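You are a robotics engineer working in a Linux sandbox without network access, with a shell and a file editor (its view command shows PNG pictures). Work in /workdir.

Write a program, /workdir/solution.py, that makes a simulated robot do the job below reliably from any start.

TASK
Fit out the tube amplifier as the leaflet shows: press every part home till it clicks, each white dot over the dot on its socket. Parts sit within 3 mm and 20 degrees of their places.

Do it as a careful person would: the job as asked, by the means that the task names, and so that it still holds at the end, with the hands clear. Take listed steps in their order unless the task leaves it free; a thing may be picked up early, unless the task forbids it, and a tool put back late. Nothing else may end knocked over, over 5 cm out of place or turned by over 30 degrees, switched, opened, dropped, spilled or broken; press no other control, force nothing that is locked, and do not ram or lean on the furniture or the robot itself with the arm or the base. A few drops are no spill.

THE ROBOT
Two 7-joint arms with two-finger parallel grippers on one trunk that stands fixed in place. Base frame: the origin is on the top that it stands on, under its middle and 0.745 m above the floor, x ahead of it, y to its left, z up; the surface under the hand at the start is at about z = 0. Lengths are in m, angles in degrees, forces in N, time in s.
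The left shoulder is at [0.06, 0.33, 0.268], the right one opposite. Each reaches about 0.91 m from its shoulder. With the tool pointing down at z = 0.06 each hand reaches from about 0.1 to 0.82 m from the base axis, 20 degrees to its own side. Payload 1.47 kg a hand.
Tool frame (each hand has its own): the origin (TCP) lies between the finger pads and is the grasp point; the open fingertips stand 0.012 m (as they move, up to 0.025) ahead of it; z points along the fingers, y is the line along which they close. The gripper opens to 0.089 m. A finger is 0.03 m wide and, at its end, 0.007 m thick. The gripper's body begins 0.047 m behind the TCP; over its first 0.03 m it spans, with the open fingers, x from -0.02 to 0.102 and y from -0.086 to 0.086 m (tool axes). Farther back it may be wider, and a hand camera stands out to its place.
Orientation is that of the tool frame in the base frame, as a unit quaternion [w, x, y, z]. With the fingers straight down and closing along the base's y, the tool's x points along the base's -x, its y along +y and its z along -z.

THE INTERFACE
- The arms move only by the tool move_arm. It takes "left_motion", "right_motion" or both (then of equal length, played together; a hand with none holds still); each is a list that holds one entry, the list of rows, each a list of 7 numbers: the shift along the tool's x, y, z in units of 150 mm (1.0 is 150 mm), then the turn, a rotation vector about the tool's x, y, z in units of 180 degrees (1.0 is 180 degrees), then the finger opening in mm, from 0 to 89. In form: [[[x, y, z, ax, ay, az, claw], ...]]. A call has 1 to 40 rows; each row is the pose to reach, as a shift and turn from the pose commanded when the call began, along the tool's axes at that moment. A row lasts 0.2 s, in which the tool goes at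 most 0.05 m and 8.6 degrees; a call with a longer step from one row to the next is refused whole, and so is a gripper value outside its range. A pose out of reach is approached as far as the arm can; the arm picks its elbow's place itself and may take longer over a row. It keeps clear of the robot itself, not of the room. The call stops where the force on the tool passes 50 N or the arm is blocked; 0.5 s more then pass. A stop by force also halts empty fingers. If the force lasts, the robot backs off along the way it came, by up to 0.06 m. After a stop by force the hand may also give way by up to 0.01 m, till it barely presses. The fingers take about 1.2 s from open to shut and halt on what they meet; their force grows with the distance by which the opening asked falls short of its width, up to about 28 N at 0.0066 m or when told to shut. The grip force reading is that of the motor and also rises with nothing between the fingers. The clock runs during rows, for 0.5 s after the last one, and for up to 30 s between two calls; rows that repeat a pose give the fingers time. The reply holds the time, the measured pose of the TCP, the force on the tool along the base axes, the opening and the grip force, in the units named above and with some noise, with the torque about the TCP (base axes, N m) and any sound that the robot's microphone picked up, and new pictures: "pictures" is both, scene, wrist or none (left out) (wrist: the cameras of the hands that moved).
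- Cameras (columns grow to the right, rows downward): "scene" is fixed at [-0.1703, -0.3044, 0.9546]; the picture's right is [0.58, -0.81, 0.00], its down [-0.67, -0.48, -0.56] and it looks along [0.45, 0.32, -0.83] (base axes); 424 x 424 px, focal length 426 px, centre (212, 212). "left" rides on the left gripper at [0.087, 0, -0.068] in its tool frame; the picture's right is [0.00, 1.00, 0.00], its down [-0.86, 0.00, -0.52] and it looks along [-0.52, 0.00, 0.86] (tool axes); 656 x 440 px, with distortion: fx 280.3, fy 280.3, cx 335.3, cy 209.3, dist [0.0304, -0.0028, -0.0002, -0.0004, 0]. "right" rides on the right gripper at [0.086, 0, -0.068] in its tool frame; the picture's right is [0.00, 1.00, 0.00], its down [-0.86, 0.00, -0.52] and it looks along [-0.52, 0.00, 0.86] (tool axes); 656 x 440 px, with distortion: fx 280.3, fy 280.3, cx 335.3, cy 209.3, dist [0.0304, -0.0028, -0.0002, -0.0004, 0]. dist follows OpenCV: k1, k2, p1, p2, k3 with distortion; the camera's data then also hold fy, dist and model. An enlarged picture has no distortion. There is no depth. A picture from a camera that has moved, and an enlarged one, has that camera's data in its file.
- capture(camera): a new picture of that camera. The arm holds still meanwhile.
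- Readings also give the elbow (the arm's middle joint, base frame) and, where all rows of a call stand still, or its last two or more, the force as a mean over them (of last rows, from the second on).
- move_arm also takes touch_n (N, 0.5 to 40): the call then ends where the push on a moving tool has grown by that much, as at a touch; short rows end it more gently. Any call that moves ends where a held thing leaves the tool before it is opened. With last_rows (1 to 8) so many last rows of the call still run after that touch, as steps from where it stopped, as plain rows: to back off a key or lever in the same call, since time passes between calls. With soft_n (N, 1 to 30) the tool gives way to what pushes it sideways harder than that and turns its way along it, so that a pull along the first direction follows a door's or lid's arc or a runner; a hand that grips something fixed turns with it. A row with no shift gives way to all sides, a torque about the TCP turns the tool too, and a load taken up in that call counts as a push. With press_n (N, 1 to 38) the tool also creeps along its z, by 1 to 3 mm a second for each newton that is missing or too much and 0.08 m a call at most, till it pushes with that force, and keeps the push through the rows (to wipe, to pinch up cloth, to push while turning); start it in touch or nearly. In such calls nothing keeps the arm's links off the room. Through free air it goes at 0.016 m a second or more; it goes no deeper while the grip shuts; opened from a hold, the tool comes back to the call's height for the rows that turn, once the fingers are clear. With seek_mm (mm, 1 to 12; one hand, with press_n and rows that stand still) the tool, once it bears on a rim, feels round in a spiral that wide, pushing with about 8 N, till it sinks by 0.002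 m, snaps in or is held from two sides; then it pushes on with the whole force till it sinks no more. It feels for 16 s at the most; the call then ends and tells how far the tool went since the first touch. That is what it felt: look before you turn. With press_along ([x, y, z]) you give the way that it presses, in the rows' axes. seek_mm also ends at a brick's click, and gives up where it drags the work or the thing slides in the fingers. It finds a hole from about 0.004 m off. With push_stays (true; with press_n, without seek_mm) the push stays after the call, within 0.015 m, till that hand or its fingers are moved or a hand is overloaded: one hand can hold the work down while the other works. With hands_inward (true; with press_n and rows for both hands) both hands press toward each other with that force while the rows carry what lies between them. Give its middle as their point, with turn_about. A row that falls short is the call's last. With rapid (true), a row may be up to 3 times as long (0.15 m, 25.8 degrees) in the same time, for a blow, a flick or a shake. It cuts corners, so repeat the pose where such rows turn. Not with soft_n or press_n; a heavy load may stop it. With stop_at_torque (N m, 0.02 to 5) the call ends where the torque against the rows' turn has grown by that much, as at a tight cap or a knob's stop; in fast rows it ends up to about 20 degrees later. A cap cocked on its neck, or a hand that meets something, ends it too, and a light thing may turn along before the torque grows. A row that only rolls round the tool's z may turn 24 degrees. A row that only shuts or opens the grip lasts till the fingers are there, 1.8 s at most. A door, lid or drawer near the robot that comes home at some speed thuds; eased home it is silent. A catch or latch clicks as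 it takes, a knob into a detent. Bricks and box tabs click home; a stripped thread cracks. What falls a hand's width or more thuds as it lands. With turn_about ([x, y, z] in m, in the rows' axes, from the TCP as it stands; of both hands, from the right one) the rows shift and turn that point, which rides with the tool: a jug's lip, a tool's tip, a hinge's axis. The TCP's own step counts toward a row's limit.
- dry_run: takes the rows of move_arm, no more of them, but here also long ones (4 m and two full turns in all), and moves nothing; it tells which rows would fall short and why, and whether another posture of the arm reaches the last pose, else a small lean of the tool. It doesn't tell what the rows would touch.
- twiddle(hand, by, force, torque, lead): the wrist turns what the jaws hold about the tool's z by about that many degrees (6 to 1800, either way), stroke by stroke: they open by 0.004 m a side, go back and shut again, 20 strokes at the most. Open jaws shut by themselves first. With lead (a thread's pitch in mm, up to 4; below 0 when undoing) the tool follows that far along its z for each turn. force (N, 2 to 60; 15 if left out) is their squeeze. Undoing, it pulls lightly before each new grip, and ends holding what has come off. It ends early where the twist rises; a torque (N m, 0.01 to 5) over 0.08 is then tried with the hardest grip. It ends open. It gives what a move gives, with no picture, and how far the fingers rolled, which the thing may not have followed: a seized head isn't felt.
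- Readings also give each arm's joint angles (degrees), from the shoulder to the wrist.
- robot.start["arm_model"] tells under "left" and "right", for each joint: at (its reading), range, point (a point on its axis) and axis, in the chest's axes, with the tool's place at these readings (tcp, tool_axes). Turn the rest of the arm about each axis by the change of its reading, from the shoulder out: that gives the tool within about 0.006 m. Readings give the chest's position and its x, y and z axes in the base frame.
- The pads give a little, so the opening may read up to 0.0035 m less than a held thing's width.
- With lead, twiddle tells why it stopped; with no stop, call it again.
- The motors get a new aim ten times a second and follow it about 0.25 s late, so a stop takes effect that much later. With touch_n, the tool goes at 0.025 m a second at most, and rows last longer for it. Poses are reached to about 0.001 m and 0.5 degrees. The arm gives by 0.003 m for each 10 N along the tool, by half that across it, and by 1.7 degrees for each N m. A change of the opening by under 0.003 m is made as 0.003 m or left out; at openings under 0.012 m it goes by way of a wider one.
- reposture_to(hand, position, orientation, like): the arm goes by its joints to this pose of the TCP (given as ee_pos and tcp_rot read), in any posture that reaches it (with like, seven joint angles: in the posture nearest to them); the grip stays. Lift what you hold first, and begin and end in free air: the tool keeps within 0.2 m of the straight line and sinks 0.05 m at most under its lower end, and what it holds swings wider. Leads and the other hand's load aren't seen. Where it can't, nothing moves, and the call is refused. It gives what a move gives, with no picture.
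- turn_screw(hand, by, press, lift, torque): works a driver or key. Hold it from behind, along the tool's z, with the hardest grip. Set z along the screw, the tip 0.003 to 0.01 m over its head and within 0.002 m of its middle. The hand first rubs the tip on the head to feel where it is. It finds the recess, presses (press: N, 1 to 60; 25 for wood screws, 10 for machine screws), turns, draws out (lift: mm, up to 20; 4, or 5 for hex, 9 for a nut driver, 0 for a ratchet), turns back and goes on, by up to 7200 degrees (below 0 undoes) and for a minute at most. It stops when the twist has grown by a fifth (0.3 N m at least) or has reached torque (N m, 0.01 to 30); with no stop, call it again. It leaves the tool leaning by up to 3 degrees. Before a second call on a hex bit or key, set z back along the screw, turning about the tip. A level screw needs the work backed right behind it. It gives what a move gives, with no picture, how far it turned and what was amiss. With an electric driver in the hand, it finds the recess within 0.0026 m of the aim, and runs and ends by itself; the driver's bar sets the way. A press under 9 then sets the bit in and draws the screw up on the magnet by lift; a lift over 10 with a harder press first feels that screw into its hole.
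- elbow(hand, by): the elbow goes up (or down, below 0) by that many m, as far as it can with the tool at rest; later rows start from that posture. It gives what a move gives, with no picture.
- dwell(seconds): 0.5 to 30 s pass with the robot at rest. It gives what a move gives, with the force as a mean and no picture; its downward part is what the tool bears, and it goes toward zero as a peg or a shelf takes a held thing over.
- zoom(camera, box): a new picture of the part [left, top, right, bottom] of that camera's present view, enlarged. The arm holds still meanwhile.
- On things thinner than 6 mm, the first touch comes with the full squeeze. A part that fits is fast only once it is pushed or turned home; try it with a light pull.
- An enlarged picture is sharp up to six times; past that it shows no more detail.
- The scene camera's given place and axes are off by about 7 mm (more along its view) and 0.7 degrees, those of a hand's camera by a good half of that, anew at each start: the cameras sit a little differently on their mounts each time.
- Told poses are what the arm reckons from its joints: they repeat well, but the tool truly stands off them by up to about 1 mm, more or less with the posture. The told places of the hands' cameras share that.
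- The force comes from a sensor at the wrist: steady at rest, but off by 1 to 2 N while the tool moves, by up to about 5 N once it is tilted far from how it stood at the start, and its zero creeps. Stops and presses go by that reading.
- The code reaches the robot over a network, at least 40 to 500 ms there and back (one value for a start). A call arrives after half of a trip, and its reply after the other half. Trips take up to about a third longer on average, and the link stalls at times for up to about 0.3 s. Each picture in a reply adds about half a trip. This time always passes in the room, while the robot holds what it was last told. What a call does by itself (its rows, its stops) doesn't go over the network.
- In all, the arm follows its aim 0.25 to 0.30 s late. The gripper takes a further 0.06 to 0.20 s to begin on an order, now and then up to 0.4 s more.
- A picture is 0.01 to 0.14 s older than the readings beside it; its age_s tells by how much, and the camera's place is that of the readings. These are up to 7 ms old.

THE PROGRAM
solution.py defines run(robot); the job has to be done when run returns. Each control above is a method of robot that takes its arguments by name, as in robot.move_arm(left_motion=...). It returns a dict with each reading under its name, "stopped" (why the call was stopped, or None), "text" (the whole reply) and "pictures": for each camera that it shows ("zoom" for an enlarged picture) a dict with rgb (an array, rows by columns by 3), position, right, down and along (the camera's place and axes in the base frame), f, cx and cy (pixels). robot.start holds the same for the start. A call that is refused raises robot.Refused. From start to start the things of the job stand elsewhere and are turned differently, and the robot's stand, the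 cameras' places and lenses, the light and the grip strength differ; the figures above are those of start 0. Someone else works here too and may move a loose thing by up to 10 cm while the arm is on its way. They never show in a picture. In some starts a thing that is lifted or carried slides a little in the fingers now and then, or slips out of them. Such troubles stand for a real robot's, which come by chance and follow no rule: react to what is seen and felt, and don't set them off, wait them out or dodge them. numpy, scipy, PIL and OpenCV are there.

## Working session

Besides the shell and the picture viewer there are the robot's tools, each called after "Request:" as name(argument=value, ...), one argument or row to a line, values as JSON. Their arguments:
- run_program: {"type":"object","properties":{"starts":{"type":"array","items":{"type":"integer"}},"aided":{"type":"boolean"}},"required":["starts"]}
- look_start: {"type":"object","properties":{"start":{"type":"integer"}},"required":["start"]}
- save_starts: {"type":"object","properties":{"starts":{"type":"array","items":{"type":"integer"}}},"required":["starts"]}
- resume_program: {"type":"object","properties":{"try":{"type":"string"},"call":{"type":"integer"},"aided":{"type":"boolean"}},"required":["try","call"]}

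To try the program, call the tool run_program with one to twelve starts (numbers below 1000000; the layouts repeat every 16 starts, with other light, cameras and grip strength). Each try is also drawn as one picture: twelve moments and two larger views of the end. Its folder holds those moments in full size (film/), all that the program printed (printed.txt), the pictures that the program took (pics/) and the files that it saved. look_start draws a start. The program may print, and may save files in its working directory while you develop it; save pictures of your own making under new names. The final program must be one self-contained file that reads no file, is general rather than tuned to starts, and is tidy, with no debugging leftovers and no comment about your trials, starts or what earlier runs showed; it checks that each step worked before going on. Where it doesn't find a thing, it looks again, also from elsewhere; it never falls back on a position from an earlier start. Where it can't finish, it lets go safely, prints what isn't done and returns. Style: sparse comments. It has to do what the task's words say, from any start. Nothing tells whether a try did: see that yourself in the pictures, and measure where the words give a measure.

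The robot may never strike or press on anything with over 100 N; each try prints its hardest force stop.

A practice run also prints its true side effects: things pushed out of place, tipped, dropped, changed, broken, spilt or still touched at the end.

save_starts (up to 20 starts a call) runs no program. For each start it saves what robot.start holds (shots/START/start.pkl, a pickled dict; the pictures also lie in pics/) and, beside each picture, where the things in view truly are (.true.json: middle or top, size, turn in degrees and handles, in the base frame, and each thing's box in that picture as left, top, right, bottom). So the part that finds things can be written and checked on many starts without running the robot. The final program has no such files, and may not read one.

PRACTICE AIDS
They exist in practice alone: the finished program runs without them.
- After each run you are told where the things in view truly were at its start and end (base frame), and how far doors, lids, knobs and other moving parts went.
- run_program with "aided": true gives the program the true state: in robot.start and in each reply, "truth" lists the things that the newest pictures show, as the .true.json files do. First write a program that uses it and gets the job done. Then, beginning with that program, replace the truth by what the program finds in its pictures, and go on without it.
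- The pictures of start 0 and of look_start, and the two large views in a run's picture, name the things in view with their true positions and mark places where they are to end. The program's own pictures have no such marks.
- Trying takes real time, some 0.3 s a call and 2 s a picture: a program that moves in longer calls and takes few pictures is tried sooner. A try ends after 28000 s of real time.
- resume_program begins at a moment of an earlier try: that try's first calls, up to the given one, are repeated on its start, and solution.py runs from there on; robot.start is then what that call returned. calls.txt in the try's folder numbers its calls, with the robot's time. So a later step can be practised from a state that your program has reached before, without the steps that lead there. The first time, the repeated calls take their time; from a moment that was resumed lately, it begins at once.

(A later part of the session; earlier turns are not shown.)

```bash
cd /workdir; tail -3 tmp/net7.log; wc -l src/*
```

```text
30500 [0.7434 0.1652 0.1511 0.1217] 5479
31000 [0.744  0.1622 0.1524 0.1167] 5567
31500 [0.7623 0.1703 0.1522 0.1188] 5646
  117 src/a_base.py
  272 src/b_arm.py
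  171 src/c_shapes.py
  374 src/d_sight.py
  192 src/e_grips.py
  112 src/f_bench.py
  606 src/g_job.py
 1844 total
```

```bash
cd /workdir; cat src/a_base.py src/b_arm.py
```

```text
"""Fit out the tube amplifier: find the parts, stand them up between the two hands, press them home."""
import base64
import contextlib
import copy
import functools
import itertools
import lzma
import re
from dataclasses import dataclass, field, replace

import cv2
import numpy as np
from scipy.linalg import block_diag
from scipy.spatial import ConvexHull
from scipy.spatial.transform import Rotation

X, Y, Z = np.eye(3)
DOWN = np.diag([-1.0, 1.0, -1.0])
OPEN = 0.089


class Setback(Exception):
    """A step did not work out; the caller looks again and retries."""


class Moved(Setback):
    """Things are no longer where they were seen; the whole table has to be looked over."""


def unit(v):
    v = np.asarray(v, float)
    return v / max(np.linalg.norm(v), 1e-12)


def cross(a, b):
    return np.array([a[1] * b[2] - a[2] * b[1], a[2] * b[0] - a[0] * b[2], a[0] * b[1] - a[1] * b[0]])


def rodrigues(w):
    return cv2.Rodrigues(np.asarray(w, float))[0]


def rotvec(R):
    return Rotation.from_matrix(R).as_rotvec()


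def turn(axis, degrees):
    return rodrigues(unit(axis) * np.radians(degrees))


def wrap(degrees):
    return (degrees + 180.0) % 360.0 - 180.0


def heading(v):
    return float(np.degrees(np.arctan2(v[1], v[0])))


def level(degrees):
    return np.array([np.cos(np.radians(degrees)), np.sin(np.radians(degrees)), 0.0])


def angle(a, b):
    return float(np.degrees(np.arccos(np.clip(unit(a) @ unit(b), -1, 1))))


def swing(a, b):
    """Rotation vector of the shortest turn from direction a to direction b."""
    return unit(cross(a, b)) * np.radians(angle(a, b))


def frame(z, x):
    z = unit(z)
    x = unit(x - (x @ z) * z)
    return np.column_stack([x, cross(z, x), z])


def pointing_down(camera_side):
    return frame(-Z, level(camera_side))


@dataclass
class Pose:
    p: np.ndarray = field(default_factory=lambda: np.zeros(3))
    R: np.ndarray = field(default_factory=lambda: np.eye(3))

    def __matmul__(self, other):
        return Pose(self.p + self.R @ other.p, self.R @ other.R)

    def inverse(self):
        return Pose(-self.R.T @ self.p, self.R.T)

    def apply(self, points):
        return np.asarray(points) @ self.R.T + self.p

    def local(self, points):
        return (np.asarray(points) - self.p) @ self.R

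    def shifted(self, by):
        return Pose(self.p + by, self.R)

    def advanced(self, by):
        return self.shifted(by * self.axis)

    def rolled(self, degrees):
        return Pose(self.p, self.R @ turn(Z, degrees))

    def gap(self, other):
        return np.linalg.norm(self.p - other.p), np.degrees(np.linalg.norm(rotvec(self.R.T @ other.R)))

    def kinship(self, poses, distance, degrees):
        """About how many of the poses are much like this one."""
        return sum(np.exp(-(off / distance) ** 2 - (turned / degrees) ** 2) for off, turned in map(self.gap, poses))

    @property
    def axis(self):
        return self.R[:, 2]


# ---------------------------------------------------------------- arms

class Chain:
    """Kinematics of one arm."""

    STIFFNESS = np.array([1300, 1100, 750, 750, 500, 700, 700])  # N m per radian

    def __init__(self, model, chest):
        self.chest = chest
        self.at = np.radians(model["at"])
        self.low, self.high = np.radians(model["range"]).T
        self.points = np.array(model["point"])
        self.axes = np.array([unit(a) for a in model["axis"]])
        self.tool = Pose(np.array(model["tcp"]), np.array(model["tool_axes"]).T)
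        self.shoulder = chest.apply(self.points[0])

    def forward(self, q):
        R, p = self.chest.R, self.chest.p
        points, axes = np.empty((7, 3)), np.empty((7, 3))
        for i in range(7):
            points[i], axes[i] = R @ self.points[i] + p, R @ self.axes[i]
            R = R @ rodrigues(self.axes[i] * (q[i] - self.at[i]))
            p = points[i] - R @ self.points[i]
        return Pose(p, R) @ self.tool, points, axes

    def converge(self, q, goal, locked=None):
        """The joint angles near q that put the tool at the goal, or None."""
        for _ in range(25):
            tool, points, axes = self.forward(q)
            error = np.r_[goal.p - tool.p, 0.25 * cv2.Rodrigues(goal.R @ tool.R.T)[0].ravel()]
            if np.abs(error).max() < 0.001:
                return q
            J = np.vstack([np.cross(axes, tool.p - points).T, 0.25 * axes.T]) * (np.arange(7) != locked)
            move = J.T @ np.linalg.solve(J @ J.T + 1e-4 * np.eye(6), error)
            q = q + move * min(1.0, 0.4 / max(np.abs(move).max(), 1e-9))
        return None

    def solve(self, goal):
        """The posture that has the elbow on top, or as near that as the wrist's range allows."""
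        q = np.radians([heading(goal.p - 0.25 * goal.axis - self.shoulder) * self.axes[0, 2], -10, 0, 100, 0, 90, 0])
        tool, _, axes = self.forward(q)
        q[6] = np.radians(heading(tool.R.T @ goal.R[:, 0])) * (axes[6] @ tool.axis)
        q = self.converge(q, goal, locked=2)
        if q is None:
            return None
        wrist = wrap(np.degrees(q[6]))
        q[6] = np.radians(np.clip(wrist, -168, 168))
        return q if abs(wrist) <= 168 else self.converge(q, goal, locked=6)

    def follow(self, q, poses):
        """The posture at the end of a short path that starts from q."""
        for pose in poses:
            q = None if q is None else self.converge(q, pose)
        return q

    def yielding(self, q):
        """How far the tool shifts and turns for each newton that pushes it up."""
        tool, points, axes = self.forward(q)
        J = np.vstack([np.cross(axes, tool.p - points).T, axes.T])
        return np.split(J @ (J[2] / self.STIFFNESS), 2)

    def strain(self, q):
        """Grows as a joint nears its end, the elbow straightens or it swings aside."""
        if q is None:
            return np.inf
        room = np.degrees(np.minimum(q - self.low, self.high - q))
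        room[3] = min(room[3] * 2, np.degrees(q[3]) - 20)
        cost = np.sum(np.clip(1 - room / 20, 0, None) ** 2) + q[2] ** 2 + (max(0, 70 - np.degrees(q[3])) / 25) ** 2
        return float(cost) if room.min() > 2 else np.inf


def between(a, b, stride=0.04, twist=8.0):
    """Evenly spaced poses that lead from a to b."""
    step = rotvec(a.R.T @ b.R)
    count = int(np.ceil(max(np.linalg.norm(b.p - a.p) / stride, np.degrees(np.linalg.norm(step)) / twist, 1)))
    return [Pose(a.p + t * (b.p - a.p), a.R @ rodrigues(t * step)) for t in np.arange(1, count + 1) / count]


class View:
    """An undistorted picture with its camera."""

    def __init__(self, picture, hand=None, tool=None):
        self.hand, self.tool = hand, tool
        self.rgb = np.ascontiguousarray(picture["rgb"][:, :, :3])
        self.f = float(picture["f"])
        self.centre = np.array([picture["cx"], picture["cy"]], float) - 0.5
        if "dist" in picture:
            K = np.array([[self.f, 0, self.centre[0]], [0, picture.get("fy", self.f), self.centre[1]], [0, 0, 1]])
            plain = K.copy()
            plain[1, 1] = self.f
            maps = cv2.initUndistortRectifyMap(K, np.asarray(picture["dist"], float), None, plain,
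                                               self.rgb.shape[1::-1], cv2.CV_32FC1)
            self.rgb = cv2.remap(self.rgb, *maps, cv2.INTER_CUBIC, borderMode=cv2.BORDER_REPLICATE)
        self.told = Pose(np.array(picture["position"], float),
                         frame(np.array(picture["along"]), np.array(picture["right"])))
        self.pose = self.told
        self.size = np.array(self.rgb.shape[1::-1])

    def project(self, points):
        c = self.pose.local(points)
        return self.centre + self.f * c[..., :2] / np.maximum(c[..., 2:], 1e-3)

    def rays(self, pixels):
        d = (np.asarray(pixels, float) - self.centre) / self.f
        return np.concatenate([d, np.ones(d.shape[:-1] + (1,))], -1) @ self.pose.R.T

    def within(self, frame_):
        """The same picture with its camera given in another frame."""
        view = copy.copy(self)
        view.pose = frame_.inverse() @ self.pose
        return view

    def inside(self, pixels, margin=0):
        return np.all((pixels >= margin) & (pixels <= self.size - 1 - margin), -1)


class Ear:
    """Counts the clicks of parts going home. Where one pops loose, the place is kept till it has clicked again."""

    def __init__(self):
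        self.clicks, self.pops = 0, []

    def listen(self, reply, place):
        for sound in re.findall("snap|click|pop", " ".join(re.findall("heard:.*", reply["text"]))):
            if sound == "pop":
                self.pops.append(place)
            elif self.pops:
                self.pops.pop()
            else:
                self.clicks += 1


class Hand:
    """One arm with its gripper and camera."""

    def __init__(self, robot, name, ear):
        start = robot.start
        self.robot, self.name, self.ear = robot, name, ear
        self.side = 1 if name == "left" else -1
        self.chain = Chain(start["arm_model"][name],
                           Pose(np.array(start["chest position"]), np.array(start["chest axes"]).T))
        self.base = self.chain.shoulder * [1, 1, 0]
        self.asked, self.balked = OPEN, []
        self.read(start)
        self.aim = self.tool
        self.mount = self.tool.inverse() @ View(start["pictures"][name]).told
        self.trim = Pose()
        self.held = self.grip = None
        self.sure = False

    def read(self, reply):
        w, x, y, z = reply[self.name + "_tcp_rot"]
        self.tool = Pose(np.array(reply[self.name + "_ee_pos"], float), Rotation.from_quat([x, y, z, w]).as_matrix())
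        self.q = np.radians(reply[self.name + "_joint angles"])
        self.force = np.array(reply[self.name + "_contact_force"], float)
        self.width = float(reply[self.name + "_grip_width"])
        self.ear.listen(reply, self.tool.p)

    def arrive(self, reply, goal):
        """Take in the reply to a move and tell whether the goal was reached."""
        self.read(reply)
        (off, turned), load = self.tool.gap(goal), np.linalg.norm(self.force)
        arrived = not reply["stopped"] and off < 0.012 + 0.001 * load and turned < 3 + 0.1 * load
        self.aim = goal if arrived else self.tool
        if self.held and ("left the tool" in str(reply["stopped"]) or abs(self.width - self.grip.width) > 0.002):
            self.check_hold()
        return arrived

    def check_hold(self):
        held, self.held = self.held, None
        self.jaws(0)
        if self.width < 0.004:
            raise Moved(f"the {held.kind.name} slipped out of the fingers")
        self.held, self.grip.width = held, self.width

    def move(self, goal, opening=None, stride=0.03, **options):
        """One straight move; tells whether it got to the goal."""
        poses = between(self.aim, goal, max(stride, self.aim.gap(goal)[0] / 38))
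        steps = [self.aim.inverse() @ pose for pose in poses + [goal] * (len(poses) > 1)]
        self.asked = self.asked if opening is None else float(np.clip(opening, 0, OPEN))
        rows = [[*map(float, step.p / 0.15), *map(float, rotvec(step.R) / np.pi), 1000 * self.asked] for step in steps]
        return self.arrive(self.robot.move_arm(**{self.name + "_motion": [rows]}, **options), goal)

    def go(self, goal, opening=None):
        if not self.move(goal, opening) or self.tool.gap(goal)[0] > 0.004:
            self.aim = self.tool
            raise Setback(f"the {self.name} hand stopped short")

    def feel(self, goal, force, stride=0.002):
        """Move straight to the goal or till the push grows by force; tells whether something was met."""
        return not self.move(goal, stride=stride, touch_n=force)

    def bear(self, goal):
        """Creep down to the goal, and give the push after each step.

        The arm yields sideways under load, so it aims beside the goal by as much. It also follows a guide a little."""
        rest, (shift, tip), load, guided = self.force, self.chain.yielding(self.q), np.zeros(3), np.zeros(3)
        for _ in range(45):
            coming = load[2] + 3 * (load[2] > 2)
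            aim = goal.p + guided - coming * shift
            moved = self.move(Pose(np.r_[aim[:2], self.aim.p[2] - 0.002], rodrigues(-coming * tip) @ goal.R))
            load = self.force - rest
            guided = np.clip(guided + 0.0002 * (load - np.clip(load, -0.7, 0.7)), -0.0015, 0.0015)
            yield load[2]
            if not moved or self.tool.p[2] < goal.p[2]:
                return

    def ease(self):
        """Take the load off without stirring."""
        self.move(self.tool)

    def jaws(self, opening):
        self.move(self.aim, opening)

    def let_go(self, play, away):
        self.held = None
        self.jaws(self.width + play)
        self.move(self.aim.shifted(away), stride=0.015)

    def swing_to(self, goal, posture):
        """Go by the joints; tells whether the robot accepted the way."""
        x, y, z, w = Rotation.from_matrix(goal.R).as_quat().tolist()
        try:
            reply = self.robot.reposture_to(hand=self.name, position=goal.p.tolist(), orientation=[w, x, y, z],
                                            like=np.degrees(posture).tolist())
        except self.robot.Refused:
            return False
        if not self.arrive(reply, goal):
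            raise Setback(f"the {self.name} hand stopped on its way")
        return True

    def roll_to(self, wrist):
        """Turn the last joint alone to that angle."""
        posture = np.r_[self.q[:6], np.radians(wrist)]
        tool, _, axes = self.chain.forward(self.q)
        if not self.swing_to(self.aim.rolled((wrist - np.degrees(self.q[6])) * (axes[6] @ tool.axis)), posture):
            raise Setback(f"the {self.name} hand cannot roll here")

    def crowding(self, pose):
        """The cost of having the wrist or the camera near the other arm's shoulder."""
        spine = pose.apply([[0, 0, -0.06], [0, 0, -0.18], [0, 0, -0.3], [0.065, 0, -0.08]])
        room = np.linalg.norm((spine - self.base * [1, -1, 1])[:, :2], axis=1).min()
        return 5 * (max(0, 0.21 - room) / 0.08) ** 2 if room > 0.12 else np.inf

    def effort(self, *poses):
        """The cost of going to the first pose and on through the others."""
        q = self.chain.solve(poses[0])
        if q is None:
            return np.inf
        return np.abs(q - self.q).max() / 8 + max(self.chain.strain(self.chain.follow(q, [pose])) + self.crowding(pose)
                                                  + 3 * pose.kinship(self.balked, 0.05, 15) for pose in poses)

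    def stretch(self, point):
        """The cost of working at that point from above; 8 where the hand cannot."""
        way = (point - self.base)[:2]
        pose = Pose(point, pointing_down(heading(point - self.base * [1, -1, 1])))
        strain = self.chain.strain(self.chain.solve(Pose(point, pointing_down(heading(way)))))
        return min(8.0, strain + self.crowding(pose) + 2 * max(0, np.linalg.norm(way) - 0.45))

    def camera_at(self, eye, target, side):
        """Tool pose that puts the camera at eye, on the given side of the tool, with target clear of the fingers."""
        sight = frame(target - eye, cross(Z, -level(side)))
        return Pose(np.asarray(eye, float), sight @ turn(X, -12)) @ self.mount.inverse()

    def capture(self):
        reply = self.robot.capture(camera=self.name)
        self.ear.listen(reply, self.tool.p)
        view = View(reply["pictures"][self.name], self.name, self.tool)
        view.pose = view.told @ self.trim
        return study(view)
```

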